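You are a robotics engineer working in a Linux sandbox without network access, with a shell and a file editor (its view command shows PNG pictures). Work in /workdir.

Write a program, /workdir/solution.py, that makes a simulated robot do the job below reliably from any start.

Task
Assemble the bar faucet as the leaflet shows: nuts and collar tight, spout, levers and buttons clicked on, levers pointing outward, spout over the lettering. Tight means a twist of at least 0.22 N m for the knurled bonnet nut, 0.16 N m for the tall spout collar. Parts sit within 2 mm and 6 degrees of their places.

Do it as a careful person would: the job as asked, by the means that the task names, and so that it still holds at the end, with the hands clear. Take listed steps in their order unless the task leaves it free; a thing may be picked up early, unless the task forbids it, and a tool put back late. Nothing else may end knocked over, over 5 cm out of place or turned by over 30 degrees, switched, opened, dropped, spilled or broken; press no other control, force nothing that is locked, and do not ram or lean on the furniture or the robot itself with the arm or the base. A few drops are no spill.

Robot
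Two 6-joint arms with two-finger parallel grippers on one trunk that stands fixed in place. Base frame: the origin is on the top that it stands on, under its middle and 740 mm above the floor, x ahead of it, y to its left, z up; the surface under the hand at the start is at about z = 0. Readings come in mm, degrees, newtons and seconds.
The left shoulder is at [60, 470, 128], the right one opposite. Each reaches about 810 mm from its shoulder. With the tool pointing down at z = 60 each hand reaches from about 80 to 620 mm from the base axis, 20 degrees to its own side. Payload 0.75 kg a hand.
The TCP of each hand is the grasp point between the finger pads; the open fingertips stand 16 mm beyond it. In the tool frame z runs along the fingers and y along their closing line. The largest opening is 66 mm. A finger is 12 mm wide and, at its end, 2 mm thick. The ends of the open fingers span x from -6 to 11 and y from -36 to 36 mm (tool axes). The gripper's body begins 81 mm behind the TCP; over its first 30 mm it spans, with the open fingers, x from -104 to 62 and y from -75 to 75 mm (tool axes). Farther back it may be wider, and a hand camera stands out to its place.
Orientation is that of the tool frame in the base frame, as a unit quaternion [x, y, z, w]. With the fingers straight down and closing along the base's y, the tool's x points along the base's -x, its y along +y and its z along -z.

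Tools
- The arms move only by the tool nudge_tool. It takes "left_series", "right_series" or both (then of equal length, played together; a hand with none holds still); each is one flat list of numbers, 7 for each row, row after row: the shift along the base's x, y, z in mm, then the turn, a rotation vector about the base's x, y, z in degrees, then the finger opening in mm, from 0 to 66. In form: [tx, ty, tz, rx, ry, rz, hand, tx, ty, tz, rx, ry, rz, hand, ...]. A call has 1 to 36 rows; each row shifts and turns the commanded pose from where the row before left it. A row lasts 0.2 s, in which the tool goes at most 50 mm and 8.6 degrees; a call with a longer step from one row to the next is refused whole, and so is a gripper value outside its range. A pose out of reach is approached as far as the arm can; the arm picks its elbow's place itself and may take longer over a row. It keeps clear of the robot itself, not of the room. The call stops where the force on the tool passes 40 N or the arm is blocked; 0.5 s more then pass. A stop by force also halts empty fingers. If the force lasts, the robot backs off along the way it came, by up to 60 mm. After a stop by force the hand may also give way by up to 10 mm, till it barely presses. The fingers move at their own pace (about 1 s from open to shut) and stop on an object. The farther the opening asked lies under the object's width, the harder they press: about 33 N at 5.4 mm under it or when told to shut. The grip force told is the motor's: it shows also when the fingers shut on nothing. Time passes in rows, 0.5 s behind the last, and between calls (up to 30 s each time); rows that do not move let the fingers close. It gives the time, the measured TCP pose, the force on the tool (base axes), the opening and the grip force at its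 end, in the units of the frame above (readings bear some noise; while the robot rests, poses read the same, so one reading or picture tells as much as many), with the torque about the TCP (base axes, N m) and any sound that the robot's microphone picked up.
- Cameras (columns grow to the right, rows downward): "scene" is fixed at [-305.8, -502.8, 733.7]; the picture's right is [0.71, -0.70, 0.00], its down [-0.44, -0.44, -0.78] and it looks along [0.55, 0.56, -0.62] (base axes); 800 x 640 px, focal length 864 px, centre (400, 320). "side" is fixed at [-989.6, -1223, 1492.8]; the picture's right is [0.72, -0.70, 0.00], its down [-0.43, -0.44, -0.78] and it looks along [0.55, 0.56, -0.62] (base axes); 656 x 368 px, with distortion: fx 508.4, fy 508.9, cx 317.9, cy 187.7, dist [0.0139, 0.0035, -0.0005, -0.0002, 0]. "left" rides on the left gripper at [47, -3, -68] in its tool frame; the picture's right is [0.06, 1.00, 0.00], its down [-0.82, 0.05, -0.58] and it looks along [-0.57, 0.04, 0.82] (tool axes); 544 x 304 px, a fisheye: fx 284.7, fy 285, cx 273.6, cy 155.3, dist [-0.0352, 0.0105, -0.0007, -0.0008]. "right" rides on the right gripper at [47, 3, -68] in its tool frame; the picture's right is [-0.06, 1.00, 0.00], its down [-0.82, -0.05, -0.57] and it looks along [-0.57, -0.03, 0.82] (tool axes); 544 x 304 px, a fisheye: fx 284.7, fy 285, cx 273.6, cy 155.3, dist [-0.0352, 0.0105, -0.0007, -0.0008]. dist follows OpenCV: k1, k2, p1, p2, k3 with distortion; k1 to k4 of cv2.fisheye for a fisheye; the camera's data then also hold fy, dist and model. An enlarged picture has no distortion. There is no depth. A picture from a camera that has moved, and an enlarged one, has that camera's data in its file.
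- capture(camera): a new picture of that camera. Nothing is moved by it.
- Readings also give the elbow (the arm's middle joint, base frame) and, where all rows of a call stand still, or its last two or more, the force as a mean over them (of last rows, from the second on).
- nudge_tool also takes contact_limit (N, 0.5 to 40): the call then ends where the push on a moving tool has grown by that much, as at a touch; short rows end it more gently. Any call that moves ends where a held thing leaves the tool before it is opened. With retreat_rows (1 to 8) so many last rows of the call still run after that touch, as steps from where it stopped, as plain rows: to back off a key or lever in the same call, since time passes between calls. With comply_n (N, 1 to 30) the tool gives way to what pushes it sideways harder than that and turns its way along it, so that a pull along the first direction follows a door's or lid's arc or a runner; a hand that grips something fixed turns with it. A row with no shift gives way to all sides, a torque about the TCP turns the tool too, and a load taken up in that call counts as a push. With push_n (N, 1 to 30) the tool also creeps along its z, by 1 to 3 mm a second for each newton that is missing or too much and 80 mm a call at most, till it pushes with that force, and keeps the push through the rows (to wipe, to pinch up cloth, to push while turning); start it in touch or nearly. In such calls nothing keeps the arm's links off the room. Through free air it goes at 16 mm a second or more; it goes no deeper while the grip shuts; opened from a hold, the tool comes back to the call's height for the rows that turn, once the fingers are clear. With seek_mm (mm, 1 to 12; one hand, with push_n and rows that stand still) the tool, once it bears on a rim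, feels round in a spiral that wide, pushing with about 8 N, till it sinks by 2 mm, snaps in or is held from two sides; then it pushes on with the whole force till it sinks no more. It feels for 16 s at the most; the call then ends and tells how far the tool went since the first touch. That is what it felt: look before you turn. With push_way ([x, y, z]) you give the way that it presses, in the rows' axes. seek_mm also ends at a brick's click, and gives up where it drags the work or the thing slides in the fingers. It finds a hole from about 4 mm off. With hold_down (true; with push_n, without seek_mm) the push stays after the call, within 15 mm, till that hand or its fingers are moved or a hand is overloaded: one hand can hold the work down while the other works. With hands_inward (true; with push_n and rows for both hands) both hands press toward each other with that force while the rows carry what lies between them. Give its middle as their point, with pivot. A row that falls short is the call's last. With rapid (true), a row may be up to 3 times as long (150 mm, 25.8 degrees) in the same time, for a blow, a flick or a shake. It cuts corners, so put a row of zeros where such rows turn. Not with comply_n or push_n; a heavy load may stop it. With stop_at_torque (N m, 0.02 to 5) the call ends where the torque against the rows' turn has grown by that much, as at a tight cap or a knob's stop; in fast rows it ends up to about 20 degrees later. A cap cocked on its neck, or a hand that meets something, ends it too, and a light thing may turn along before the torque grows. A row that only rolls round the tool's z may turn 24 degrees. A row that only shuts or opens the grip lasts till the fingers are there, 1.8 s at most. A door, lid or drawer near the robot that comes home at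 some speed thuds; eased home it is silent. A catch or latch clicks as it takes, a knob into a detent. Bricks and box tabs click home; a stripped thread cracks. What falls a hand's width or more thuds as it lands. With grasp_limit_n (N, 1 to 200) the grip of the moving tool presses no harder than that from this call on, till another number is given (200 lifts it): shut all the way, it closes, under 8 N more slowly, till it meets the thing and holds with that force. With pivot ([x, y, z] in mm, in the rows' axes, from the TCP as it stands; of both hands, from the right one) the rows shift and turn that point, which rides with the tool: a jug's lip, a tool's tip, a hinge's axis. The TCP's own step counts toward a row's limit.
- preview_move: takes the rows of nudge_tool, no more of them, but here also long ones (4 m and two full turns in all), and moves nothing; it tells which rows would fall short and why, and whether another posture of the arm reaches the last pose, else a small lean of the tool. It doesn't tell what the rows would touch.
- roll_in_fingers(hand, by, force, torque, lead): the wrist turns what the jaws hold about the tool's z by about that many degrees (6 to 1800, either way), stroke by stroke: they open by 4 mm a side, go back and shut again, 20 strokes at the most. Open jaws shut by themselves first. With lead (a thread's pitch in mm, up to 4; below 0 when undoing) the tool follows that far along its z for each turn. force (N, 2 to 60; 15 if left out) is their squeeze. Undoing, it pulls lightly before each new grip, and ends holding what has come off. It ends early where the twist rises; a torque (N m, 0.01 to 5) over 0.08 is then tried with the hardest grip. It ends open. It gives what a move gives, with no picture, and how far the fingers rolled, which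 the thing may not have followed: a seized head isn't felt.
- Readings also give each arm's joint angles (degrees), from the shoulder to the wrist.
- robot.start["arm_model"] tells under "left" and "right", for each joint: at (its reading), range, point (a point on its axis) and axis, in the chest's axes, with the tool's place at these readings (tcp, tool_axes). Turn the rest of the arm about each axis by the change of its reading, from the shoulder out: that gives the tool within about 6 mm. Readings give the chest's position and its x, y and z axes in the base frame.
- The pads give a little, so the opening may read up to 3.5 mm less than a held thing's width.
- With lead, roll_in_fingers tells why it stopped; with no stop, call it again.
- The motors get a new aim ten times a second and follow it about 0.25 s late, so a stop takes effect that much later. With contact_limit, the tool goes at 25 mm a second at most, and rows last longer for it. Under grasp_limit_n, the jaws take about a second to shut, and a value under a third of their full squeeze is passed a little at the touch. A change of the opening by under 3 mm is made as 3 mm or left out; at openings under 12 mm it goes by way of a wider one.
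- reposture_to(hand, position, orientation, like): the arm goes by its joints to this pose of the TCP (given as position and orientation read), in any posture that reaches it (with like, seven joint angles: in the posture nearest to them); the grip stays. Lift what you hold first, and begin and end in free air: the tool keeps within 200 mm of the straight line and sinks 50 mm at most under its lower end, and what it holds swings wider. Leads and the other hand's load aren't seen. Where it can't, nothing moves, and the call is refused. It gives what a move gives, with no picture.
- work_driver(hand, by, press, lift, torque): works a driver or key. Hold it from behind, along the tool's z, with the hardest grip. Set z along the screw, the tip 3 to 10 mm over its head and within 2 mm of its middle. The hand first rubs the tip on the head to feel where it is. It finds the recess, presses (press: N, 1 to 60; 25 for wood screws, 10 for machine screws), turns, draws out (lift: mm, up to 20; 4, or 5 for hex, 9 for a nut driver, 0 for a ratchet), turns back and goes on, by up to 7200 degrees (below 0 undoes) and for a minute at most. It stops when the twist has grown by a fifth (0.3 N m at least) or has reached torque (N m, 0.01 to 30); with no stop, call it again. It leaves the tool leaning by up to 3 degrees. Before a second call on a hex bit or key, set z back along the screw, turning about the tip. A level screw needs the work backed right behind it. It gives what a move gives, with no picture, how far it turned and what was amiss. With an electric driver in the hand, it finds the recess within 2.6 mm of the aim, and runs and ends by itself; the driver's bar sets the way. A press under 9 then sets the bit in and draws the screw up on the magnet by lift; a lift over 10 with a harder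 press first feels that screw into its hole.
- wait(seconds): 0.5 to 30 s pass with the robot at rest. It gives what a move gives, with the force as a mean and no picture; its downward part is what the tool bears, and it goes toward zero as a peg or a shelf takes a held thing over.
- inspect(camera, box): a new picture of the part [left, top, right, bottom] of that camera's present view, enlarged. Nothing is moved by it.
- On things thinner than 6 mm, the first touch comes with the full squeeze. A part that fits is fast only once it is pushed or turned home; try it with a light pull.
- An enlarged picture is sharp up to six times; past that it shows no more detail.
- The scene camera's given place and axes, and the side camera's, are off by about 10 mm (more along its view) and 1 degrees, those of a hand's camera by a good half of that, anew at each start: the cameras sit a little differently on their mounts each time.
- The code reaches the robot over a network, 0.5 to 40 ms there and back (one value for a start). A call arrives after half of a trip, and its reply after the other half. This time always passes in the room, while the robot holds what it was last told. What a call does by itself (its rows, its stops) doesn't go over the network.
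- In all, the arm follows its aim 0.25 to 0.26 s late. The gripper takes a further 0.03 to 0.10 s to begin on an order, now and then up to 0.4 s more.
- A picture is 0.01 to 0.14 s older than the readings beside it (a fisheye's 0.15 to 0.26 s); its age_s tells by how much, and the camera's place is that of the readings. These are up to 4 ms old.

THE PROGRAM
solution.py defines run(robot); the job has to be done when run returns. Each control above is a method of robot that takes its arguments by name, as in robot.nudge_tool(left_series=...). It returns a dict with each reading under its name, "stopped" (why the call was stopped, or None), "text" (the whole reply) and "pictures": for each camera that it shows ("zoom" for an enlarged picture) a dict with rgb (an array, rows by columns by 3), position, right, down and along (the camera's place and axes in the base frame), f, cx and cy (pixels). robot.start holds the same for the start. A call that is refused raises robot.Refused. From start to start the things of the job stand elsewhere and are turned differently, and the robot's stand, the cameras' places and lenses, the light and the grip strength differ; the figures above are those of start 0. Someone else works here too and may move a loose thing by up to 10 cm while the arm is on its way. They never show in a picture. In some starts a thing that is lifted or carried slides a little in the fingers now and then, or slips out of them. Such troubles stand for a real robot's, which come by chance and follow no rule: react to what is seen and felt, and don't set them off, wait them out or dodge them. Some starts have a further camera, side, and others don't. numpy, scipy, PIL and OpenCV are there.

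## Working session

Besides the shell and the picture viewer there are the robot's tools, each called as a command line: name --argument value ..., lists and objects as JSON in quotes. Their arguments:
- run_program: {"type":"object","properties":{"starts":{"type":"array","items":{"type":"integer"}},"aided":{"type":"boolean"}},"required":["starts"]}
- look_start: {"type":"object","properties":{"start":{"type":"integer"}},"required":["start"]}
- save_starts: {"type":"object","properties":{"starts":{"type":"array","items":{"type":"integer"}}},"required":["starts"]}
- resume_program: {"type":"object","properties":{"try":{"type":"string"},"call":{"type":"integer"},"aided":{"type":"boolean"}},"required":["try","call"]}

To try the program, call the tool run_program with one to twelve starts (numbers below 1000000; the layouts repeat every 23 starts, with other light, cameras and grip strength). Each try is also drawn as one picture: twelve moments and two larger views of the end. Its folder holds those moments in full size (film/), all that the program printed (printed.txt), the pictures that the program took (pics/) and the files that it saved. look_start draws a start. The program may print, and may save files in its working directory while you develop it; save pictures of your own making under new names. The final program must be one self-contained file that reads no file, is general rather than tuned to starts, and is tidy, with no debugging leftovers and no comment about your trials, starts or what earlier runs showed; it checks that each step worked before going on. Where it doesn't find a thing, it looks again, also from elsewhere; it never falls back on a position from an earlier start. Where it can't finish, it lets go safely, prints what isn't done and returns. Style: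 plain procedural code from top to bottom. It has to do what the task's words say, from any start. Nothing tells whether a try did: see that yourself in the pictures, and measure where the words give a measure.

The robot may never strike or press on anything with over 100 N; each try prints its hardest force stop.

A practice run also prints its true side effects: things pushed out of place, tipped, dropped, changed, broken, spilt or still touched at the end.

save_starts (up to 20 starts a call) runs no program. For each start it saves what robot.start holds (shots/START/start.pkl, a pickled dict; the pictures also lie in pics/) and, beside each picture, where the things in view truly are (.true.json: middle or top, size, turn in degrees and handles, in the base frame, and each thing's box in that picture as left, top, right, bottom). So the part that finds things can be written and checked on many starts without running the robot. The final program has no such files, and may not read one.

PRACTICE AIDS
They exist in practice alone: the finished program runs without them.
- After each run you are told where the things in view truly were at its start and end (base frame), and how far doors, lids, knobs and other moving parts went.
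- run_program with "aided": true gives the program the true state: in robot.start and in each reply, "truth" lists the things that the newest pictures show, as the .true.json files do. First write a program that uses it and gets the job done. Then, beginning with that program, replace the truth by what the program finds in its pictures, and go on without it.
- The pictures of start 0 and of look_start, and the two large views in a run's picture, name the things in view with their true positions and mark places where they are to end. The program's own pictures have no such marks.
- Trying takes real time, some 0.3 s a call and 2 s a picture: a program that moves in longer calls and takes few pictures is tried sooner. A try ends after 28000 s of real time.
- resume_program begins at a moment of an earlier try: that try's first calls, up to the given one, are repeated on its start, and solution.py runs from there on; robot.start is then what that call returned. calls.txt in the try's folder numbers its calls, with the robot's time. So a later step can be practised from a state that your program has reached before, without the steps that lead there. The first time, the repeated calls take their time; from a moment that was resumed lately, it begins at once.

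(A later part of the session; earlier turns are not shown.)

```bash
cd /workdir; cat src/00_head.py src/10_geometry.py src/20_arm.py
```

```text
"""Assemble the bar faucet with two arms and their hand cameras.

Lengths are in millimetres. A pose is a 4 x 4 matrix in the base frame unless its name says otherwise.
"""
from itertools import product
from types import SimpleNamespace as Record

import cv2
import numpy as np
from scipy.spatial import cKDTree
from scipy.spatial.transform import Rotation

cv2.setNumThreads(1)
RANDOM = np.random.default_rng(0)
DEGREE = np.pi / 180
UP = np.array([0.0, 0.0, 1.0])
DOWN = np.diag([-1.0, 1.0, -1.0])


def need(condition, complaint):
    """Give up the step in hand unless the condition holds."""
    if not condition:
        raise RuntimeError(complaint)


# ---------------------------------------------------------------- geometry

def turn(vector):
    return cv2.Rodrigues(np.asarray(vector, float))[0]


def turn_vector(rotation):
    return Rotation.from_matrix(rotation).as_rotvec()


def about(axis, degrees):
    return turn(np.eye(3)["xyz".index(axis)] * degrees * DEGREE)


def nearest_rotation(matrix):
    left, _, right = np.linalg.svd(matrix)
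    return left @ right


def unit(vector):
    return vector / np.maximum(np.linalg.norm(vector, axis=-1, keepdims=True), 1e-9)


def pose(place=(0, 0, 0), rotation=np.eye(3)):
    result = np.eye(4)
    result[:3, :3], result[:3, 3] = rotation, place
    return result


def inverse(frame):
    return pose(-frame[:3, :3].T @ frame[:3, 3], frame[:3, :3].T)


def apply(frame, points):
    return np.asarray(points, float) @ frame[:3, :3].T + frame[:3, 3]


def raised(frame, height):
    return pose(UP * height) @ frame


def twisted(frame, twist):
    """The frame after a shift and a turn about its origin (six numbers, base axes)."""
    return pose(frame[:3, 3] + twist[:3], turn(twist[3:]) @ frame[:3, :3])


def twist_between(first, second):
    return np.r_[second[:3, 3] - first[:3, 3], turn_vector(second[:3, :3] @ first[:3, :3].T)]


def angle_between(first, second):
    return np.arccos(np.clip(unit(first) @ unit(second), -1, 1)) / DEGREE


def spread(across, height, tilt, yaw):
    """Covariance of a twist, from its deviations in millimetres and degrees."""
    return np.diag(np.r_[across, across, height, np.array([tilt, tilt, yaw]) * DEGREE] ** 2)


# ---------------------------------------------------------------- arms

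JOINTS = [0, 1, 3, 4, 5, 6]
SHOULDER, ELBOW, WRIST = 1, 2, 4
FRICTION = np.radians([0.14, 1.1, 0.33, 0.0, 0.17, 0.15])
STIFFNESS = np.array([0.8, 4.3, 4.0, 0.2, 0.63, 0.2]) / DEGREE
SAG = np.radians([0, 1.15, 0.65, 0, 0, 0])
WIDE_OPEN = 66.0


def make_arm(job, side):
    start = job.robot.start
    model = start["arm_model"][side]
    chest = np.round(start["chest position"])
    arm = Record(job=job, side=side, outward=1 if side == "left" else -1, opening=WIDE_OPEN, held=None, offsets=np.zeros(6), shift=np.zeros(3),
                 lag=np.zeros(6), table=np.zeros(3),
                 zero=np.radians(model["at"])[JOINTS],
                 limits=np.radians(np.array(model["range"])[JOINTS] + [4, -4]),
                 pivots=np.array(model["point"])[JOINTS] + chest,
                 axes=unit(np.array(model["axis"])[JOINTS]),
                 home=pose(model["tcp"] + chest, nearest_rotation(np.transpose(model["tool_axes"]))))
    arm.limits[[ELBOW, WRIST], 0] = np.radians([26, 12])
    read(arm, start)
    arm.given_mount = arm.mount = inverse(tool_pose(arm)) @ camera_pose(start["pictures"][side])
    arm.lens = make_view(arm, start["pictures"][side])
    return arm


def forward(arm, joints):
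    """Tool pose, its Jacobian and the joints' pivots."""
    frame, axes, pivots = np.eye(4), [], []
    for axis, pivot, angle in zip(arm.axes, arm.pivots, joints - arm.zero):
        axes.append(frame[:3, :3] @ axis)
        pivots.append(apply(frame, pivot))
        rotation = turn(axis * angle)
        frame = frame @ pose(pivot - rotation @ pivot, rotation)
    tool, axes, pivots = frame @ arm.home, np.array(axes), np.array(pivots)
    return tool, np.hstack([np.cross(axes, tool[:3, 3] - pivots), axes]).T, pivots


def solve(arm, goal, joints):
    """Joint angles near the given ones that reach the goal, or None."""
    for _ in range(25):
        tool, jacobian, _ = forward(arm, joints)
        step = np.linalg.lstsq(jacobian, twist_between(tool, goal), rcond=None)[0]
        size = abs(step).max()
        joints = joints + step * min(1, 0.4 / (size + 1e-9))
        if size < 1e-3:
            return joints
    return None


def joints_for(arm, goal):
    """True joint angles, elbow up and within their limits, that reach the goal, or None."""
    outward = goal[:3, 3] - arm.pivots[0]
    joints = np.radians([0, 10, 90, 0, 80, 0.0])
    joints[0] = np.arctan2(outward[1], outward[0]) * arm.axes[0, 2]
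    tool, jacobian, _ = forward(arm, joints)
    joints[5] = twist_between(tool, goal)[3:] @ jacobian[3:, 5]
    joints = solve(arm, goal, joints)
    if joints is None:
        return None
    joints = (joints + np.pi) % (2 * np.pi) - np.pi
    low, high = arm.limits.T + arm.offsets
    return joints if (joints > low).all() and (joints < high).all() else None


def tool_pose(arm):
    return forward(arm, arm.joints + arm.offsets)[0]


def heading(arm):
    """The tool's yaw in degrees, as tool_rotation takes it."""
    return np.degrees(np.arctan2(*-tool_pose(arm)[1::-1, 0]))


def nearest_arm(job, place):
    return min(job.arms, key=lambda arm: np.linalg.norm((place - arm.pivots[0])[:2]))


def other_arm(arm):
    return next(other for other in arm.job.arms if other is not arm)


def read(arm, reply):
    """Take the arm's joint angles, its grip and the torques on its joints from a reply."""
    joints = np.radians(reply[arm.side + "_joint angles"])[JOINTS]
    tool, jacobian, pivots = forward(arm, joints)
    rows = np.vstack([np.eye(6) / DEGREE, jacobian[:3]])
    miss = np.r_[np.zeros(6), reply[arm.side + "_position"] + arm.shift - tool[:3, 3]]
    arm.joints = joints + np.linalg.lstsq(rows, miss, rcond=None)[0]
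    arm.width = reply[arm.side + "_width"]
    arm.squeeze = reply[arm.side + "_grasp_force"]
    moments = np.cross(pivots[WRIST] - pivots, reply[arm.side + "_ft_force"]) / 1000 + reply[arm.side + "_wrist_torque"]
    arm.torques = (jacobian[3:].T * moments).sum(1)


def call(job, control, **arguments):
    reply = getattr(job.robot, control)(**arguments)
    for arm in job.arms:
        read(arm, reply)
    job.snaps += "snap" in reply["text"] or "click" in reply["text"]
    return reply


def send(arm, rows, **options):
    """Play rows of shift and turn with the arm's present opening."""
    for first in range(0, len(rows), 36):
        series = [float(value) for row in rows[first:first + 36] for value in (*row, arm.opening)]
        reply = call(arm.job, "nudge_tool", **{arm.side + "_series": series}, **options)
        if reply["stopped"]:
            break
    if arm.held and arm.width < KINDS[arm.held.kind].width - 6:
        lost, arm.held = arm.held, None
        arm.job.lost_at = arm.job.dropped_at = apply(tool_pose(arm), lost.in_hand[:3, 3])
        need(False, f"the {lost.kind} slipped out of the fingers")
    return reply


def rows_between(arm, commands):
    """Rows that take the arm's command through a series of joint angles."""
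    tools, rows = [forward(arm, joints)[0] for joints in commands], []
    for first, second in zip(tools, tools[1:]):
        step = twist_between(first, second) / np.repeat([1, DEGREE], 3)
        count = int(max(np.linalg.norm(step[:3]) / 48, np.linalg.norm(step[3:]) / 8.4)) + 1
        rows += [step / count] * count
    return rows


def command(arm):
    """The joint angles that the motors aim at, reckoned from how the joints last moved and what they bear."""
    for joint, torques, slack in ((SHOULDER, (-23.5, -2, 3.8, 25), 0.6), (ELBOW, (-22, -1.8, 1.8, 22), 0.45)):
        felt = np.interp(arm.torques[joint], torques, FRICTION[joint] * np.array([1, 1, -1, -1]) + np.radians([5, 0, 0, -5]))
        if abs(felt - arm.lag[joint]) > slack * DEGREE:
            arm.lag[joint] = felt
    return arm.joints + arm.lag - SAG


def follow(arm, path, rest=3):
    """Run through a path of true joint angles, adding what each joint's friction swallows where it turns back."""
    last, commands = arm.joints + arm.offsets, [command(arm)]
    for joints in path:
        arm.lag = np.where(abs(joints - last) > 0.02 * DEGREE, np.sign(joints - last) * FRICTION, arm.lag)
        last = joints
        commands.append(joints - arm.offsets + arm.lag - SAG)
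    return send(arm, rows_between(arm, commands) + [np.zeros(6)] * rest)


def bear_down(arm, force):
    """Set the motors' aims so that the fingertips press straight down with this force; none takes the load off."""
    tool, jacobian, _ = forward(arm, arm.joints + arm.offsets)
    torques = -force / 1000 * (jacobian[2] + np.cross(jacobian[3:].T, 12 * tool[:3, 2])[:, 2])
    start, arm.lag = command(arm), torques / STIFFNESS + np.clip(torques / 0.5, -1, 1) * FRICTION
    return send(arm, rows_between(arm, np.linspace(start, arm.joints + arm.lag - SAG, 5)) + [np.zeros(6)] * 2)


def roll(arm, degrees, step, **options):
    """Turn the tool about its own z, clockwise as seen from behind it."""
    count = int(abs(degrees) / step) + 1
    row = np.r_[0, 0, 0, forward(arm, command(arm))[0][:3, 2] * degrees / count]
    return send(arm, [row] * count + [np.zeros(6)] * 2, **options)


def straight_path(arm, start, end, speed=36.0):
    """Joint angles that take the tool along a straight line, at up to so many millimetres a row."""
    here, there = (forward(arm, joints)[0][:3, 3] for joints in (start, end))
    count = int(1.4 * max(np.linalg.norm(there - here) / speed, abs(end - start).max() / (8 * DEGREE))) + 1
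    path = []
    for share in (1 - np.cos(np.arange(1, count + 1) * np.pi / count)) / 2:
        blend = start + share * (end - start)
        joints = solve(arm, pose(here + share * (there - here), forward(arm, blend)[0][:3, :3]), blend)
        path.append(np.clip(blend if joints is None else joints, *(arm.limits.T + arm.offsets)))
    return path


def move(arm, goal, speed=36.0):
    end = joints_for(arm, goal)
    need(end is not None, f"the {arm.side} arm cannot reach there")
    return follow(arm, straight_path(arm, arm.joints + arm.offsets, end, speed))


def miss(arm, goal, tip):
    """How far a point of the tool is from where it is to be."""
    return apply(goal, tip) - apply(tool_pose(arm), tip)


def inch(arm, goal, tip):
    """One short, exact step for a point of the tool; the sticky shoulder is spared where a slight lean will do."""
    joints = arm.joints + arm.offsets
    tool, jacobian, _ = forward(arm, joints)
    jacobian[:3] += np.cross(jacobian[3:].T, tool[:3, :3] @ tip).T
    error = twist_between(tool @ pose(tip), goal @ pose(tip))
    step = np.linalg.solve(jacobian, error)
    sliding = step[SHOULDER] > 0 and arm.lag[SHOULDER] > 0.7 * DEGREE
    if not sliding and abs(step[SHOULDER]) < 1.2 * DEGREE:
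        jacobian[:, SHOULDER] = 0
        weights = np.diag([1, 1, 1, 10, 10, 10.0])
        step = np.linalg.lstsq(weights @ jacobian, weights @ error, rcond=None)[0]
    count = int(np.linalg.norm(error[:3]) / 5) + 1
    return follow(arm, [joints + step * (row + 1) / count for row in range(count)], rest=1)


def lower(arm, goal, tip, tolerance=1.0, back=UP):
    """Come down to the goal from the given side in ever shorter steps, correcting sideways at each."""
    for _ in range(10):
        error = miss(arm, goal, tip)
        gap = -error @ back
        if gap < 1.2 and np.linalg.norm(error + gap * back) < tolerance:
            return True
        left = 0.4 * gap - 1 if gap > 5 else min(gap, 0)
        if inch(arm, pose(back * left) @ goal, tip)["stopped"]:
            break
    return False


def set_fingers(arm, opening, **options):
    arm.opening = min(opening, WIDE_OPEN)
    return send(arm, [np.zeros(6)] * 2, **options)


def camera_pose(picture):
    return pose(picture["position"], nearest_rotation(np.transpose([picture[key] for key in ("right", "down", "along")])))
```

```bash
cd /workdir; cat src/30_vision.py src/40_models.py src/45_parts.py
```

```text
# ---------------------------------------------------------------- pictures

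CELL = 2.0
CELLS = np.stack(np.mgrid[-40:660:CELL, -620:620:CELL], -1)
# Cross-sections of a finger in tool axes: z, least and greatest x, inner and outer y beyond half the opening.
FINGER = np.array([[15, -1.6, 8.6, -0.1, 1.2], [-25, -16.4, 16.4, 4, 19.5], [-36, -21, 25, 5, 21], [-62, -33, 25, 5, 21]])


def make_view(arm, picture):
    rgb = picture["rgb"]
    view = Record(arm=arm, rgb=rgb, size=np.array(rgb.shape[1::-1]), distances=None,
                  focal=np.array([picture["f"], picture.get("fy", picture["f"])]),
                  centre=np.array([picture["cx"], picture["cy"]]) - 0.5,
                  fisheye=picture["dist"] if picture.get("model") == "fisheye" else None,
                  image=np.log(cv2.GaussianBlur(rgb.astype(np.float32), (0, 0), 0.9) + 30),
                  joints=solve(arm, pose(arm.shift) @ camera_pose(picture) @ inverse(arm.given_mount), arm.joints))
    view.tool = forward(arm, view.joints + arm.offsets)[0]
    view.pose = view.tool @ arm.mount
    view.mask = finger_mask(view, arm.width)
    return view


def look(arm, place=None, radius=None):
    """A picture from the hand's camera: all of it, or enlarged around a place."""
    robot = arm.job.robot
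    if place is None:
        return make_view(arm, robot.capture(camera=arm.side)["pictures"][arm.side])
    point = apply(inverse(tool_pose(arm) @ arm.mount), place)
    half = np.clip(arm.lens.focal[0] * radius / np.linalg.norm(point), 45, arm.lens.size[1] / 2 - 1)
    middle = np.clip(to_pixels(arm.lens, point), half, arm.lens.size - half)
    box = [int(value) for value in (*(middle - half), *(middle + half))]
    return make_view(arm, robot.inspect(camera=arm.side, box=box)["pictures"]["zoom"])


def to_pixels(view, points):
    """Pixels of points given in the camera's axes."""
    if view.fisheye is None:
        return points[..., :2] / np.maximum(points[..., 2:], 1e-3) * view.focal + view.centre
    sideways = np.maximum(np.hypot(points[..., :1], points[..., 1:2]), 1e-6)
    angle = np.arctan2(sideways, points[..., 2:])
    bent = angle * np.polyval([*view.fisheye[::-1], 1], angle * angle)
    return points[..., :2] / sideways * bent * view.focal + view.centre


def project(view, points):
    return to_pixels(view, apply(inverse(view.pose), points))


def sample(image, pixels):
    pixels = np.atleast_2d(pixels).astype(np.float32)
    grid = pixels if pixels.ndim == 3 else pixels[None]
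    values = cv2.remap(image, grid, None, cv2.INTER_LINEAR, borderMode=cv2.BORDER_REPLICATE)
    return values if pixels.ndim == 3 else values[0]


def in_sight(view, pixels):
    inside = (pixels > 3).all(-1) & (pixels < view.size - 4).all(-1)
    return inside & (sample(view.mask, pixels) == 0) if inside.any() else inside


def finger_mask(view, width):
    """Which pixels the fingers cover."""
    mask = np.zeros(view.size[::-1], np.uint8)
    sections = np.vstack([np.linspace(first, second, 4) for first, second in zip(FINGER, FINGER[1:])])
    for side in (-1, 1):
        rims = [[(x, side * (width / 2 + y), z) for x in np.linspace(low, high, 4) for y in (inner, outer)]
                for z, low, high, inner, outer in sections]
        for first, second in zip(rims, rims[1:]):
            cover(mask, project(view, apply(view.tool, first + second)))
    return cv2.dilate(mask, np.ones((int(view.focal[0] / 55) | 1,) * 2, np.uint8))


def cover(mask, pixels):
    return cv2.fillConvexPoly(mask, cv2.convexHull(np.clip(pixels, -2e4, 2e4).astype(np.int32)), 255)


def top_view(view, height):
    """The picture laid out on the cells of a level plane, and which of them it shows."""
    pixels = project(view, np.insert(CELLS, 2, height, 2))
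    return sample(view.image, pixels), in_sight(view, pixels)


def best_rectangle(feature, half, margin, yaws):
    """The level pose of the rectangle whose cells stand out most against a margin around them."""
    steps = np.arange(-(np.hypot(*half) + margin) // CELL, (np.hypot(*half) + margin) // CELL + 2) * CELL
    offsets = np.stack(np.meshgrid(steps, steps, indexing="ij"), -1)
    best = (-np.inf, None)
    for yaw in yaws:
        beyond = (abs(offsets @ about("z", yaw)[:2, :2]) - half).max(2)
        inside, around = (beyond < 0) & (beyond > -2 * margin), (beyond >= 0) & (beyond < margin)
        response = cv2.filter2D(np.float32(feature), -1, np.float32(inside / inside.sum() - around / around.sum()))
        if response.max() > best[0]:
            best = response.max(), pose((*CELLS.reshape(-1, 2)[response.argmax()], 0), about("z", yaw))
    return best[1]


# ---------------------------------------------------------------- fitting edge models to pictures

def ring(radius, z, y=0.0, count=28, x=0.0, arc=(0, 360), y_radius=None):
    """Edge points, each with its direction, around a level circle or oval."""
    angle = np.radians(arc[0] + (np.arange(count) + 0.5) / count * (arc[1] - arc[0]))
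    cos, sin, zero, wide = np.cos(angle), np.sin(angle), np.zeros(count), y_radius or radius
    return np.c_[x + radius * cos, y + wide * sin, z + zero, unit(np.c_[-radius * sin, wide * cos, zero])]


def line(start, end, count):
    start, end = np.asarray(start, float), np.asarray(end, float)
    shares = (np.arange(count)[:, None] + 0.5) / count
    return np.c_[start + shares * (end - start), np.tile(unit(end - start), (count, 1))]


def rod(start, end, radius, outlined=True):
    """A solid cylinder: it hides edges, and its outline is an edge itself."""
    start, end = np.asarray(start, float), np.asarray(end, float)
    return Record(start=start, end=end, radius=radius, outlined=outlined)


def post(radius, low, high, y=0.0, outlined=True):
    return rod((0, y, low), (0, y, high), radius, outlined)


def make_model(edges, rods=()):
    return Record(edges=np.vstack(edges), rods=list(rods))


def placed(model, frame):
    edges = np.c_[apply(frame, model.edges[:, :3]), model.edges[:, 3:] @ frame[:3, :3].T]
    return make_model([edges], [rod(apply(frame, r.start), apply(frame, r.end), r.radius, r.outlined) for r in model.rods])


def surface(model, frame):
    """Points all over a model's edges and rods."""
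    points = [model.edges[:, :3]]
    for solid in model.rods:
        span = solid.end - solid.start
        rim = ring(solid.radius, 0, count=int(6 + solid.radius))[:, :2] @ np.linalg.svd(span[None])[2][1:]
        points += [centre + rim for centre in np.linspace(solid.start, solid.end, int(np.linalg.norm(span) / 6) + 2)]
    return apply(frame, np.vstack(points))


def hidden(points, eye, rods):
    result = np.zeros(len(points), bool)
    for solid in rods:
        length = np.linalg.norm(solid.end - solid.start)
        axis, offset, sight = (solid.end - solid.start) / length, points - solid.start, eye - points
        level, climb = offset @ axis, sight @ axis + 1e-6
        offset, sight = offset - level[:, None] * axis, sight - climb[:, None] * axis
        first, second = (0.2 - level) / climb, (length - 0.2 - level) / climb
        enter, leave = np.maximum(np.minimum(first, second), 0), np.minimum(np.maximum(first, second), 1)
        nearest = np.clip(-(offset * sight).sum(1) / ((sight * sight).sum(1) + 1e-9), enter, leave)
        result |= (leave > enter) & (((offset + nearest[:, None] * sight) ** 2).sum(1) < (solid.radius - 0.15) ** 2)
    return result


def visible_edges(view, model, frame):
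    """The model's edges and outlines that face the camera, in the base frame."""
    eye = apply(inverse(frame), view.pose[:3, 3])
    edges = [model.edges]
    for solid in model.rods:
        span, toward = solid.end - solid.start, eye - solid.start
        across = toward - unit(span) * (toward @ unit(span))
        distance = np.linalg.norm(across)
        count = int(np.linalg.norm(span) / 2.5 * distance / np.linalg.norm(toward))
        if solid.outlined and count and distance > 1.3 * solid.radius:
            cos = solid.radius / distance
            sideways = np.cross(unit(span), across) * np.sqrt(1 - cos * cos)
            for rim in (cos * (cos * across + sideways), cos * (cos * across - sideways)):
                edges.append(line(solid.start + rim, solid.end + rim, count))
    edges = np.vstack(edges)
    return placed(make_model([edges[~hidden(edges[:, :3], eye, model.rods)]]), frame).edges


def edges_in_picture(view, model, frame):
    """Visible edge points, their pixels and normals, and how far a twist of the model moves them along these."""
    edges = visible_edges(view, model, frame)
    edges = edges[in_sight(view, project(view, edges[:, :3]))]
    points = edges[:, :3]
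    pixels = project(view, points)
    slopes = np.stack([(project(view, points + 0.01 * axis) - pixels) * 100 for axis in np.eye(3)], 1)
    normals = unit(np.einsum("nji,nj->ni", slopes, edges[:, 3:])[:, ::-1] * [1, -1])
    slopes = np.einsum("nji,ni->nj", slopes, normals)
    return points, pixels, normals, np.c_[slopes, np.cross(points - frame[:3, 3], slopes)]


def edge_distances(view):
    """For eight directions, each pixel's distance from an edge of that direction."""
    if view.distances is None:
        slopes = [cv2.Sobel(view.image, -1, order, 1 - order, scale=500) for order in (1, 0)]
        strongest = (slopes[0] ** 2 + slopes[1] ** 2).argmax(2)[..., None]
        across, down = (np.take_along_axis(slope, strongest, 2)[..., 0] for slope in slopes)
        edges = (cv2.Canny(across.astype(np.int16), down.astype(np.int16), 60, 110, L2gradient=True) > 0) & (view.mask == 0)
        direction = np.arctan2(down, across) * 8 / np.pi
        view.distances = np.stack([
            cv2.distanceTransform(np.uint8(~edges | (abs((direction - index + 4) % 8 - 4) >= 1)), cv2.DIST_L2, 3)
            for index in range(8)]).clip(0, 500)
    return view.distances


def closeness(view, pixels, normals, slack):
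    """Mean nearness of edge points to picture edges of their direction, from 0 to 1."""
    direction = np.round(np.arctan2(normals[:, 1], normals[:, 0]) * 8 / np.pi).astype(int) % 8
    cells = np.clip(pixels + 0.5, 0, view.size - 1).astype(int)
    return (1 / (1 + (edge_distances(view)[direction, cells[..., 1], cells[..., 0]] / slack) ** 2)).mean(-1)


def scatter(covariance, count):
    return RANDOM.standard_normal((count, 6)) @ np.linalg.cholesky(covariance).T


def search(view, model, guess, covariance, keep=3):
    """The likeliest poses of a model near a guess, found by trying many and shaking the best."""
    points, _, normals, slopes = edges_in_picture(view, model, guess)
    if len(points) < 12:
        return []
    some = RANDOM.permutation(len(points))[:120]
    camera = inverse(view.pose)
    points, normals = np.float32(points[some] - guess[:3, 3]), normals[some]
    prior, metric = np.linalg.inv(covariance), slopes.T @ slopes / len(slopes)

    def merit(twists, slack):
        rotations = np.float32(camera[:3, :3] @ Rotation.from_rotvec(twists[:, 3:]).as_matrix())
        moved = points @ rotations.transpose(0, 2, 1) + np.float32(apply(camera, guess[:3, 3] + twists[:, :3]))[:, None]
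        return 100 * closeness(view, to_pixels(view, moved), normals, slack) - 0.5 * ((twists @ prior) * twists).sum(1)

    doubt = np.sqrt(np.trace(metric @ covariance))
    twists = np.vstack([np.zeros(6), scatter(1.5 * covariance, int(np.clip(30 * doubt ** 1.5, 200, 6000)))])
    slack = float(np.clip(doubt / 4, 1.5, 7))
    twists = twists[np.argsort(-merit(twists, slack))[:16]]
    for slack in np.geomspace(slack, 1.3, int(5 + slack)):
        trials = twists[:, None] + scatter(np.linalg.inv(3 * prior + 5 * metric / slack ** 2), 16 * 24).reshape(16, 24, 6)
        trials[:, 0] = twists
        merits = merit(trials.reshape(-1, 6), slack).reshape(16, 24)
        twists = trials[np.arange(16), merits.argmax(1)]
    best = []
    for twist in twists[np.argsort(-merits.max(1))]:
        if len(best) < keep and all((twist - other) @ metric @ (twist - other) > 4 for other in best):
            best.append(twist)
    return [twisted(guess, twist) for twist in best]


def edge_peaks(view, pixels, normals, reach):
    """The three strongest picture edges along each normal: their offsets and weights."""
    steps = np.arange(-reach - 2, reach + 3)
    track = pixels[:, None] + steps[:, None] * normals[:, None]
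    before, middle, after = (sample(view.image, track + shift * normals[:, None, ::-1] * [1, -1]) for shift in (-1.3, 0, 1.3))
    profile = (before + middle + after) / 3
    slope = np.linalg.norm(profile[:, 2:] - profile[:, :-2], axis=2) / 2
    crosswise = np.linalg.norm(after - before, axis=2)[:, 2:-2] / 2.6
    left, peak, right = slope[:, :-2], slope[:, 1:-1], slope[:, 2:]
    strength = np.maximum(peak - crosswise - 0.007, 0) * ((peak > left) & (peak >= right))
    offsets = steps[2:-2] + 0.5 * (left - right) / np.minimum(left - 2 * peak + right, -1e-6)
    order = np.argsort(-strength, 1)[:, :3]
    strength, offsets = np.take_along_axis(strength, order, 1), np.take_along_axis(offsets, order, 1)
    return np.where(strength > 0, offsets, 1e3), strength / (strength + 0.025)


def refine(views, model, frame, guess, covariance):
    """Pull a model onto the edges of one or more pictures. The score is the share of its edges that were found."""
    prior = np.linalg.inv(covariance)
    for reach, slacks in ((7, (5, 3.5, 2.5, 1.8)), (3, (1.8, 1.5, 1.5))):
        found = []
        for view in views:
            _, pixels, normals, slopes = edges_in_picture(view, model, frame)
            if len(pixels):
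                found.append((slopes, *edge_peaks(view, pixels, normals, reach)))
        if sum(len(item[0]) for item in found) < 12:
            return None
        slopes, offsets, weights = (np.vstack(item) for item in zip(*found))
        strayed, twist = twist_between(guess, frame), np.zeros(6)
        for slack in slacks:
            gaps = offsets - (slopes @ twist)[:, None]
            pulls = weights / (1 + (gaps / slack) ** 2) ** 2
            score = pulls.max(1).mean()
            pulls = pulls ** 2 / (pulls.sum(1, keepdims=True) + 1e-9) * 2 / slack ** 2
            information = (slopes.T * pulls.sum(1)) @ slopes
            twist += np.linalg.solve(information + prior, (pulls * gaps).sum(1) @ slopes - prior @ (twist + strayed))
        frame = twisted(frame, twist)
    strayed += twist
    return Record(pose=frame, score=score, count=len(slopes), information=information,
                  merit=100 * score - 0.5 * strayed @ prior @ strayed)


def fit(views, model, guess, covariance, tries=1, good=0.75):
    """The best pose of a model near a guess, or None; the search starts anew from elsewhere till it is good."""
    best = None
    for twist in np.vstack([np.zeros(6), scatter(1.5 * covariance, tries - 1)]):
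        fits = [refine(views, model, frame, guess, covariance) for frame in search(views[-1], model, twisted(guess, twist), covariance)]
        best = max(filter(None, [best, *fits]), key=lambda found: found.merit, default=None)
        if best and best.score > good:
            break
    return best


def evidence(view, model, frame):
    """How clearly a picture shows a model's edges, their weakest direction most; those that fall on each other count once."""
    _, pixels, normals, slopes = edges_in_picture(view, model, frame)
    if len(pixels) < 12:
        return 0.0
    offsets, weights = edge_peaks(view, pixels, normals, 3)
    hits = (weights / (1 + (offsets / 1.5) ** 2) ** 2).max(1)
    near = 1.5 * np.linalg.norm(slopes[:, :3], axis=1).max()
    shares = 1 / np.exp(-((pixels[:, None] - pixels) ** 2).sum(2) / near ** 2).sum(1)
    shown = np.linalg.solve((normals.T * shares) @ normals + 0.1 * np.eye(2), (normals.T * shares * hits) @ normals)
    return (np.sort(np.linalg.eigvals(shown).real) @ [0.7, 0.3] - 0.2) * shares.sum() ** 0.5

# ---------------------------------------------------------------- the faucet's parts

PORT_SPACING = 50.8
PORT_TOP = 72.0
BLOCK_TOP = -36.2
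BLOCK_HALF = np.array([60.2, 110.5])
LETTERING = -43.15


def block_edges():
    """The tap body's block and lettering; origin on top of the middle port, x away from the lettering, y toward HOT."""
    x, z, (depth, length) = LETTERING, BLOCK_TOP, BLOCK_HALF
    edges = [line((side * depth, -105, z - 1.6), (side * depth, 105, z - 1.6), 24) for side in (-1, 1)]
    edges += [line((-55, side * length, z - 1.6), (55, side * length, z - 1.6), 14) for side in (-1, 1)]
    edges += [line((x - 7, y, z), (x + (7 if y > 50 else 4), y, z), 4) for y in (73.1, 70.0, 63.2, 60.1, 35.8, 32.6)]
    edges += [line((x - 4, y, z), (x + 4, y, z), 4) for y in (-53.7, -56.5, -65.7, -68.5)]
    edges += [line((x + 7.6, 28.3, z), (x + 7.6, 40.3, z), 4), line((x - 6.8, -55, z), (x - 6.8, -63, z), 4)]
    edges += [ring(7.9, z, 49.6, 16, x, y_radius=7.8), ring(5.4, z, 49.6, 12, x, y_radius=4.6),
              ring(7.0, z, -44.75, 16, x, y_radius=6.9), ring(4.7, z, -44.75, 12, x, y_radius=4.0),
              ring(7.0, z, -30.5, 10, x, (-10, 190), 6.9)]
    return edges


def port_model():
    rims = [ring(radius, z, count=20) for radius, z in ((9.45, -1.55), (10.5, 0), (12.6, 0), (13.55, -1.55))]
    return make_model(rims, [post(13.55, BLOCK_TOP, -1.3)])


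def joined(models):
    return make_model([model.edges for model in models], [solid for model in models for solid in model.rods])


BARE_BODY = joined([make_model(block_edges())] + [placed(port_model(), pose((0, y * PORT_SPACING, 0))) for y in (-1, 0, 1)])


def turned_model(rings, posts, rods=()):
    """A round part about z, from its rings (radius, z) and its solid lengths (radius, low, high)."""
    return make_model([ring(radius, z, count=int(12 + 1.3 * radius)) for radius, z in rings],
                      [post(*length) for length in posts] + list(rods))


def cover_model():
    edges = [ring(14.1, 8, y * PORT_SPACING) for y in (-1, 0, 1)]
    for radius, z in ((25, 8), (25, -8)):
        edges += [ring(radius, z, 55 * side, 20, arc=(0, 180 * side)) for side in (-1, 1)]
        edges += [line((radius * side, -55, z), (radius * side, 55, z), 24) for side in (-1, 1)]
    return make_model(edges, [post(24.5, -8, 7.9, y, False) for y in np.linspace(-55, 55, 12)])


def spout_model():
    """Origin on the stem's axis under the flange; the outlet lies toward -x."""
    arch = [(42.5 * (np.cos(angle) - 1), 0, 87.5 + 42.5 * np.sin(angle)) for angle in np.linspace(0, np.pi, 11)]
    tube = [(0, 0, 5), *arch, (-85, 0, 80)]
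    return make_model([ring(10.8, 0), ring(10.8, 2.1), ring(7.5, 4.8), ring(8.7, 80.7, x=-85), ring(8.7, 66.7, x=-85)],
                      [rod(start, end, 6.8) for start, end in zip(tube, tube[1:])]
                      + [rod((-85, 0, 66.7), (-85, 0, 80.7), 8.7), post(10.8, 0, 2.1), post(7.5, -44, 0)])


MODELS = {
    "cover": cover_model(),
    "seal": turned_model([(3, 5.3), (8.05, 5.3), (9, 4.3), (9, -4.3)], [(9, -4.3, 4.3), (8, 4, 5.3, 0, False)]),
    "cartridge": turned_model([(2.8, 23), (4, 21.3), (6, 5.5), (6, -7), (12.5, -7), (12.5, -9), (9, -22)],
                              [(4, 7, 21.3), (6, -7, 5.5), (12.5, -9, -7), (9, -22, -9)]),
    "nut": turned_model([(7, 16), (16.95, 16), (17.6, 3.5), (17.5, -15.5)], [(17.5, -15.5, 3.5), (17, 3.5, 16, 0, False)]),
    "collar": turned_model([(8.5, 22), (14.7, 22), (17.4, 19.1), (17.4, -1), (17.4, -4.2), (17.3, -22), (15.1, -22)],
                           [(17.4, -22, 19.1), (14.7, 19, 22, 0, False)]),
    "lever": turned_model([(8.1, 12.8), (9.25, 14), (13.5, 14), (14, 3), (14, -13.5)], [(14, -13.5, 13.3)],
                          [rod((13, 0, -4), (30, 0, -1.2), 4.7), rod((30, 0, -1.2), (62.4, 0, 7), 4.4)]),
    "button": turned_model([(8, 4.7), (8, -4.7)], [(8, -4.7, 4.7)]),
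    "spout": spout_model(),
}

SKINS = {name: surface(model, pose()) for name, model in MODELS.items()}
ANY_WAY = range(0, 360, 15)


def kind(half, width, hold, reach, slant, **particulars):
    """How a part is found and handled.

    half: half its height; width and hold: its width and the height where it is pinched; reach: how far it reaches out from
    its middle; slant: the most that the fingers may slant against its axis while it is mounted. yaws, pitches and shifts
    span its grips. rests and leans are the angles at which it may lie, anchors its striking spots, and paint the points
    that show one of its tints.
    """
    usual = dict(squeeze=200, yaws=ANY_WAY, pitches=(0, 15, -15, 30, -30, 45, -45), shifts=(0,), pinch=np.array([3.3, 0, 12]),
                 middle=(0, 0, 0), rests=(0, 90, 180), leans=(12, 25), anchors=[(0, 0, 0)], tints=(), paint=ring(5, 0)[:, :3])
    return Record(half=half, width=width, hold=hold, reach=reach, slant=slant, **{**usual, **particulars})


KINDS = {
    "cover": kind(8, 50, -1, 80, 30, yaws=(90, 270), pitches=(0, 15, -15, 25, -25), shifts=(0, 25, -25), rests=(0,), leans=(),
                  anchors=[(0, 0, 8), (0, 28, 8), (0, 56, 8)]),
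    "seal": kind(5.25, 18, 3.3, 10, 15, squeeze=12, rests=(0, 90), leans=(20, 38, 55), tints=("black",)),
    "cartridge": kind(23, 12, -0.5, 24, 30, rests=(0, 75, 105), tints=("brass",), paint=line((0, 0, 0), (0, 0, 20), 20)[:, :3]),
    "nut": kind(16, 35, 2, 22, 30, paint=ring(5, 16)[:, :3]),
    "collar": kind(22, 35, 10, 26, 45, pitches=(0, 35, -35, 45, -45, 55, -55), rests=(90, 0, 180)),
    "lever": kind(14, 28, 0, 42, 15, yaws=(-40, -20, 0, 20, 40, 140, 160, 180, 200, 220), middle=(22, 0, 0), rests=(0, 90, 180, 270),
                  leans=(20,), tints=("red", "blue"), paint=ring(4, 9)[:, :3]),
    "button": kind(5.5, 16, 3.5, 10, 15, squeeze=20, rests=(0, 90), leans=(20, 38, 55), tints=("red", "blue")),
    "spout": kind(44, 14, 18, 80, 60, yaws=(*range(30, 106, 15), *range(255, 331, 15)), pitches=(48, 54), middle=(-42, 0, 65)),
}


def make_part(kind_name, frame, colour=None, merit=4.0):
    """A part with its pose, how surely it was seen, where it was picked up and how it lies in the hand."""
    return Record(kind=kind_name, colour=colour, pose=frame, merit=merit, home=frame, in_hand=None, fitted=False)


def middle_of(part):
    return apply(part.pose, KINDS[part.kind].middle)


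def make_spot(kind_name, port, entry, release, height, colour=None, yaws=ANY_WAY, rim=-np.inf):
    """A place on the tap body, with the part's height over the ports where it starts to go on, is let go, and ends,
    and the height of a rim that stops the fingertips."""
    return Record(kind=kind_name, y=port * PORT_SPACING, entry=entry, release=release, height=height, colour=colour, yaws=yaws, rim=rim,
                  name=f"the {colour + ' ' if colour else ''}{kind_name} at the {('middle', 'hot', 'cold')[port]} port",
                  seat=None, on=False, fast=False, done=False, turned=0, snaps=0)


def leaflet_steps():
    sides = ((1, "red"), (-1, "blue"))
    return ([make_spot("cover", 0, 8, -28, -28, yaws=(0, 180))]
            + [make_spot("seal", port, 5.25, 1.5, -21, rim=0) for port in (1, 0, -1)]
            + [make_spot("cartridge", port, 23, 8, 8) for port, _ in sides]
            + [make_spot("nut", port, 47, 2.5, -2) for port, _ in sides]
            + [make_spot("collar", 0, 22, 8.9, 4.4)]
            + [make_spot("lever", port, 45, 30.5, 29, colour, (90 * port,)) for port, colour in sides]
            + [make_spot("button", port, 48.5, 45.5, 44, colour, rim=43) for port, colour in sides]
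            + [make_spot("spout", 0, 70.4, 28, 27.4, yaws=(0,))])
```

```bash
cd /workdir; cat src/50_calibrate.py src/60_plan.py
```

```text
# ---------------------------------------------------------------- calibrating each arm on its fingers and on the tap body

SIGHT = np.array([-0.33, 0.0, 0.94])
# Six joint offsets, the twist of the camera's mount, and the body's x, y and yaw.
CALIBRATION_DOUBT = np.r_[np.radians([0.6, 0.8, 0.8, 2.5, 2.5, 2.5]), 6, 6, 6, np.radians([0.7] * 3), 40, 40, 0.3]
# Yaw, lean and distance of the pictures taken for it.
CALIBRATION_VIEWS = [(0, 0, 250), (40, 0, 180), (85, 0, 200), (60, 20, 360), (20, 25, 180), (-30, 10, 240), (-80, 0, 190),
                     (-20, 0, 150)]


def tool_rotation(arm, place, yaw, lean):
    """Fingers down, turned by the yaw and pointing away from the arm's base by the lean."""
    outward = unit((place - arm.pivots[0]) * [1, 1, 0])
    return turn(np.cross(outward, UP) * lean * DEGREE) @ about("z", yaw) @ DOWN


def vantage(arm, place, distance, yaw, lean):
    """The tool pose from which the camera sees the place clear of the fingers."""
    rotation = tool_rotation(arm, place, yaw, lean)
    return pose(place - rotation @ (arm.mount[:3, 3] + distance * SIGHT), rotation)


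def face(arm, place, distance, yaw, lean=0):
    """Go straight to a vantage, leaning further outward if it is out of reach."""
    goals = [vantage(arm, place, distance, yaw, lean + more) for more in range(0, 50, 5)]
    move(arm, next((goal for goal in goals if joints_for(arm, goal) is not None), goals[0]))


def body_at(x, y, yaw):
    return pose((x, y, PORT_TOP), turn(UP * yaw))


def finger_model(width):
    edges = []
    for side in (-1, 1):
        corners = np.array([[15.3, 16.9, -19.8], [8.6, 1.1, 14.7], [8.6, -0.1, 14.7], [-1.6, -0.1, 14.7], [-14.4, 3.5, -19.8]])
        corners = (corners + [0, width / 2, 0]) * [1, side, 1]
        edges += [line(corners[0], corners[1], 16), line(corners[2], corners[3], 10), line(corners[3], corners[4], 16)]
    return make_model(edges)


def calibration_gap(arm, state, sighting):
    """The twist from where a picture shows the fingers or the body to where the calibration has them."""
    tool = forward(arm, sighting.joints + state[:6])[0]
    seen = tool @ twisted(arm.given_mount, state[6:12]) @ sighting.relative
    return twist_between(seen, tool if sighting.fingers else body_at(*state[12:]))


def calibration_slopes(arm, state, sighting):
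    gap = calibration_gap(arm, state, sighting)
    steps = CALIBRATION_DOUBT * 1e-3
    return gap, np.transpose([calibration_gap(arm, state + step, sighting) - gap for step in np.diag(steps)]) / steps


def adjust(arm, calibration):
    """Fit the arm's offsets, the camera's mount and the body's place to all sightings so far."""
    state = calibration.state
    for _ in range(3):
        information = np.diag(CALIBRATION_DOUBT ** -2.0)
        pull = -information @ np.r_[state[:12], np.zeros(3)]
        for sighting in calibration.sightings:
            gap, slopes = calibration_slopes(arm, state, sighting)
            sighting.misfit = gap @ sighting.weight @ gap
            weight = sighting.weight / (1 + sighting.misfit / 20 * (sighting.passes > 1))
            information += slopes.T @ weight @ slopes
            pull -= slopes.T @ weight @ gap
            sighting.passes += 1
        state = state + np.linalg.solve(information, pull)
    calibration.state, calibration.doubt = state, np.linalg.inv(information)
    calibration.body = body_at(*state[12:])
    arm.offsets, arm.mount = state[:6].copy(), twisted(arm.given_mount, state[6:12])


def add_sighting(arm, calibration, view, model, guess, fingers=False):
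    """Fit a model where the calibration expects it and, if it is there, learn from it."""
    sighting = Record(joints=view.joints, relative=inverse(view.pose) @ guess, fingers=fingers, passes=0)
    slopes = calibration_slopes(arm, calibration.state, sighting)[1]
    floor = spread(0.25, 0.25, 0.08, 0.08)
    found = fit([view], model, guess, 1.5 * slopes @ calibration.doubt @ slopes.T + 9 * floor, *((30, 0.8) if fingers else (5, 0.6)))
    if found is None or found.score < 0.4 or found.count < 60:
        return False
    sighting.relative = inverse(view.pose) @ found.pose
    sighting.weight = np.linalg.inv(np.linalg.inv(found.information + 1e-6 * np.eye(6)) + floor)
    calibration.sightings.append(sighting)
    adjust(arm, calibration)
    return True


def sight_fingers(arm, calibration):
    view = look(arm, tool_pose(arm)[:3, 3], 60)
    view.mask[:] = 0
    return add_sighting(arm, calibration, view, finger_model(arm.width), view.tool, fingers=True)


def spot_body(view):
    """The x, y and yaw at which a picture shows a row of three brass ports."""
    image, seen = top_view(view, PORT_TOP - 12)
    seen &= np.linalg.norm(CELLS - view.pose[:2, 3], axis=2) < 1.2 * view.pose[2, 3]
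    warmth = (image[..., 0] + image[..., 1]) / 2 - image[..., 2]
    frame = best_rectangle(np.clip(warmth - np.median(warmth[seen]), 0, 0.7) * seen, (14, 64), 14, range(-45, 46, 3))
    return (*frame[:2, 3], np.arctan2(frame[1, 0], frame[0, 0]))


def calibrate(arm):
    """Find the arm's joint offsets and its camera's mount from pictures; gives the tap body's x, y and yaw."""
    for first_yaw in (0, 30, -30, 60):
        arm.offsets, arm.mount = np.zeros(6), arm.given_mount
        calibration = Record(state=np.zeros(15), doubt=np.diag(CALIBRATION_DOUBT ** 2), sightings=[])
        face(arm, np.array([290.0, 0, 50]), 290, -arm.outward * first_yaw)
        spot = sight_fingers(arm, calibration) and spot_body(look(arm))
        if not spot:
            continue
        calibration.state[12:] = spot
        calibration.doubt[12:, 12:] = np.diag([5, 5, 3 * DEGREE]) ** 2
        body = body_at(*spot)
        if not add_sighting(arm, calibration, look(arm, apply(body, (0, 0, -20)), 140), BARE_BODY, body):
            continue
        for index, (yaw, lean, distance) in enumerate(CALIBRATION_VIEWS):
            body = calibration.body
            face(arm, apply(body, (-15, 25 * arm.outward, -20)), distance, -arm.outward * yaw, lean)
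            add_sighting(arm, calibration, look(arm, apply(body, (-10, 0, -20)), 110), BARE_BODY, body)
            if index % 3 == 0:
                sight_fingers(arm, calibration)
        good = [sighting.fingers for sighting in calibration.sightings if sighting.misfit < 25]
        if good.count(True) >= 2 and good.count(False) >= 6:
            return calibration.state[12:]
    need(False, "the tap body was not found")


def rebase(arm, seen, agreed):
    """Turn and shift the arm's model so that it has the tap body where both arms agree it is."""
    arm.offsets[0] += (agreed[2] - seen[2]) * arm.axes[0, 2]
    base = arm.pivots[0]
    arm.shift = body_at(*agreed)[:3, 3] - base - turn(UP * (agreed[2] - seen[2])) @ (body_at(*seen)[:3, 3] - base)
    arm.pivots, arm.home = arm.pivots + arm.shift, pose(arm.shift) @ arm.home

# ---------------------------------------------------------------- keeping clear of things

# A wall stands to the left, at job.wall; to the right lies other people's work.
NEAREST_WALL, SIDE_LIMIT = 575.0, 630.0
# Balls that hold the gripper's body and the wrist, in tool axes: x, y, z, radius.
HAND_BALLS = np.array([(-10, y, -92, 26) for y in np.linspace(-56, 56, 7)]
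                      + [(51, 0, -76, 18), (30, 0, -95, 20), (-50, 0, -110, 26), (-78, 0, -112, 28), (-100, 0, -116, 28),
                         (0, 0, -130, 40), (0, 0, -165, 40), (0, 0, -200, 42)])


def hand_balls(opening, held=None):
    """Balls that hold the fingers, the hand and its load, in tool axes."""
    sections = np.vstack([np.linspace(first, second, count, endpoint=False)
                          for first, second, count in zip(FINGER, FINGER[1:], (7, 2, 3))])
    fingers = [(x, side * (opening / 2 + y), z, 0) for z, low, high, inner, outer in sections
               for x in np.linspace(low, high, 3) for y in (inner, outer) for side in (-1, 1)]
    load = surface(MODELS[held.kind], held.in_hand)[::4] if held else np.zeros((0, 3))
    return np.vstack([fingers, HAND_BALLS, np.c_[load, np.zeros(len(load))]])


def arm_balls(arm, joints, hand):
    """The hand's balls and those of the forearm and the broad upper arm, in the base frame."""
    tool, jacobian, pivots = forward(arm, joints)
    hinge = jacobian[3:, SHOULDER]
    corner = pivots[SHOULDER] + 0.98 * turn(hinge * -11.3 * DEGREE) @ (pivots[ELBOW] - pivots[SHOULDER])
    links = np.vstack([np.linspace(pivots[ELBOW], pivots[WRIST], 8), corner + 25 * hinge, corner - 25 * hinge])
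    return np.vstack([np.c_[apply(tool, hand[:, :3]), hand[:, 3]], np.c_[links, np.full(len(links), 26)]])


def floor_at(job, points, body=True):
    """Height of the table, or of the board or block on it, under each point."""
    height = np.zeros(len(points))
    for slab in job.slabs + [Record(pose=raised(job.body, BLOCK_TOP), half=BLOCK_HALF)] * body:
        inside = (abs(apply(inverse(slab.pose), points)[:, :2]) < slab.half).all(1)
        height = np.maximum(height, inside * slab.pose[2, 3])
    return height


def obstacles(job, but=None, port=None):
    """Points on everything but one part, or but the stack on the port at this y."""
    points = job.fixtures + [apply(job.body, np.vstack(block_edges())[:, :3])]
    points += [surface(MODELS[part.kind], part.pose) for part in job.loose if part is not but]
    if port is None:
        points.append(surface(BARE_BODY, job.body))
    points += [surface(MODELS[spot.kind], job.body @ spot.seat) for spot in job.steps
               if spot.on and (port is None or spot.y != port and spot.kind != "cover")]
    return cKDTree(np.vstack(points))


def clearance(arm, tree, joints, hand):
    """The least room between the arm and the things, the wall or its own base, and its least height over the floor."""
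    balls = arm_balls(arm, joints, hand)
    centres, radii = balls[:, :3], balls[:, 3]
    room = np.min([tree.query(centres, distance_upper_bound=100)[0], arm.job.wall - centres[:, 1], SIDE_LIMIT + centres[:, 1]], 0)
    x, y, z = (apply(forward(arm, joints - arm.offsets)[0], hand[:, :3]) - arm.pivots[0] * [1, 1, 0]).T
    from_base = np.maximum(np.hypot(x, y) - 103 - 0.2 * z, z - 90) - hand[:, 3]
    return min((room - radii).min(), from_base.min(), 50), (centres[:, 2] - radii - floor_at(arm.job, centres)).min()


def room_at(arm, tree, goal, hand):
    """The clearance of the arm at a tool pose; negative where it cannot go."""
    joints = joints_for(arm, goal)
    return (-100, -100) if joints is None else clearance(arm, tree, joints, hand)


def lifted(arm, joints, height, radius=0):
    """Joint angles that hold the tool at this height over where it is, or farther out at this radius, leaning if need be."""
    tool = forward(arm, joints)[0]
    span = (tool[:3, 3] - arm.pivots[0]) * [1, 1, 0]
    place = tool[:3, 3] + UP * max(height - tool[2, 3], 0) + unit(span) * max(radius - np.linalg.norm(span), 0)
    for lean in range(0, 60, 6):
        result = joints_for(arm, pose(place, turn(np.cross(unit(span), UP) * lean * DEGREE) @ tool[:3, :3]))
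        if result is not None:
            return result
    return joints


def rise(arm, height):
    start = arm.joints + arm.offsets
    return follow(arm, straight_path(arm, start, lifted(arm, start, tool_pose(arm)[2, 3] + height), 15))


def travel(arm, goal):
    """Go to a tool pose, rising over whatever is in the way and reaching out where the elbow would meet the wall."""
    start, end = arm.joints + arm.offsets, joints_for(arm, goal)
    need(end is not None, f"the {arm.side} arm cannot reach there")
    tree, hand = obstacles(arm.job), hand_balls(max(arm.width, arm.opening), arm.held)

    def room(joints):
        return min(clearance(arm, tree, joints, hand))

    enough, choices = min(20, room(start) - 2, room(end) - 2), []
    for height, radius in product((0, 130, 170, 210, 250, 290), (0, 330)):
        stops = [start, lifted(arm, start, height, radius), lifted(arm, end, height, radius), end]
        legs = [straight_path(arm, first, second) if abs(first - second).max() > 0.01 else []
                for first, second in zip(stops, stops[1:])]
        spare = min([room(joints) - enough for joints in legs[0] + legs[2]] + [room(joints) - 20 for joints in legs[1]] + [0])
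        choices.append((spare, sum(legs, []) or [end]))
        if spare >= 0:
            break
    follow(arm, max(choices, key=lambda choice: choice[0])[1])
    need(np.linalg.norm(miss(arm, goal, np.zeros(3))) < 22, f"the {arm.side} arm was held up on its way")


def viewpoint(arm, place, distance, yaw=None):
    """A vantage with room around it, as upright and as near to the given yaw, or else the hand's present one, as can be."""
    tree, hand = obstacles(arm.job), hand_balls(max(arm.width, arm.opening), arm.held)
    yaw, choices = heading(arm) if yaw is None else yaw, []
    ways = product((0, 40, 90, 150), (0, 10, 20, 30, 45, -15, -30), range(-180, 180, 30))
    for farther, lean, change in sorted(ways, key=lambda way: way[0] + 2.5 * abs(way[1]) + 0.45 * abs(way[2])):
        goal = vantage(arm, place, distance + farther, yaw + change, lean)
        sight = np.linspace(place + ring(9, 4, count=6)[:, :3], apply(goal, arm.mount[:3, 3]), 30)[2:].reshape(-1, 3)
        choices.append((min(room_at(arm, tree, goal, hand)), goal))
        if choices[-1][0] > 22 and (sight[:, 2] > floor_at(arm.job, sight)).all():
            return goal
    room, goal = max(choices, key=lambda choice: min(choice[0], 22))
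    need(room > 8, f"the {arm.side} arm has no room to look there")
    return goal


def park(arm):
    if np.linalg.norm(tool_pose(arm)[:3, 3] - parking(arm)[:3, 3]) > 40:
        travel(arm, parking(arm))


def parking(arm):
    return pose((260, 260 * arm.outward, 260), DOWN)


def make_way_for(arm):
    park(other_arm(arm))
```

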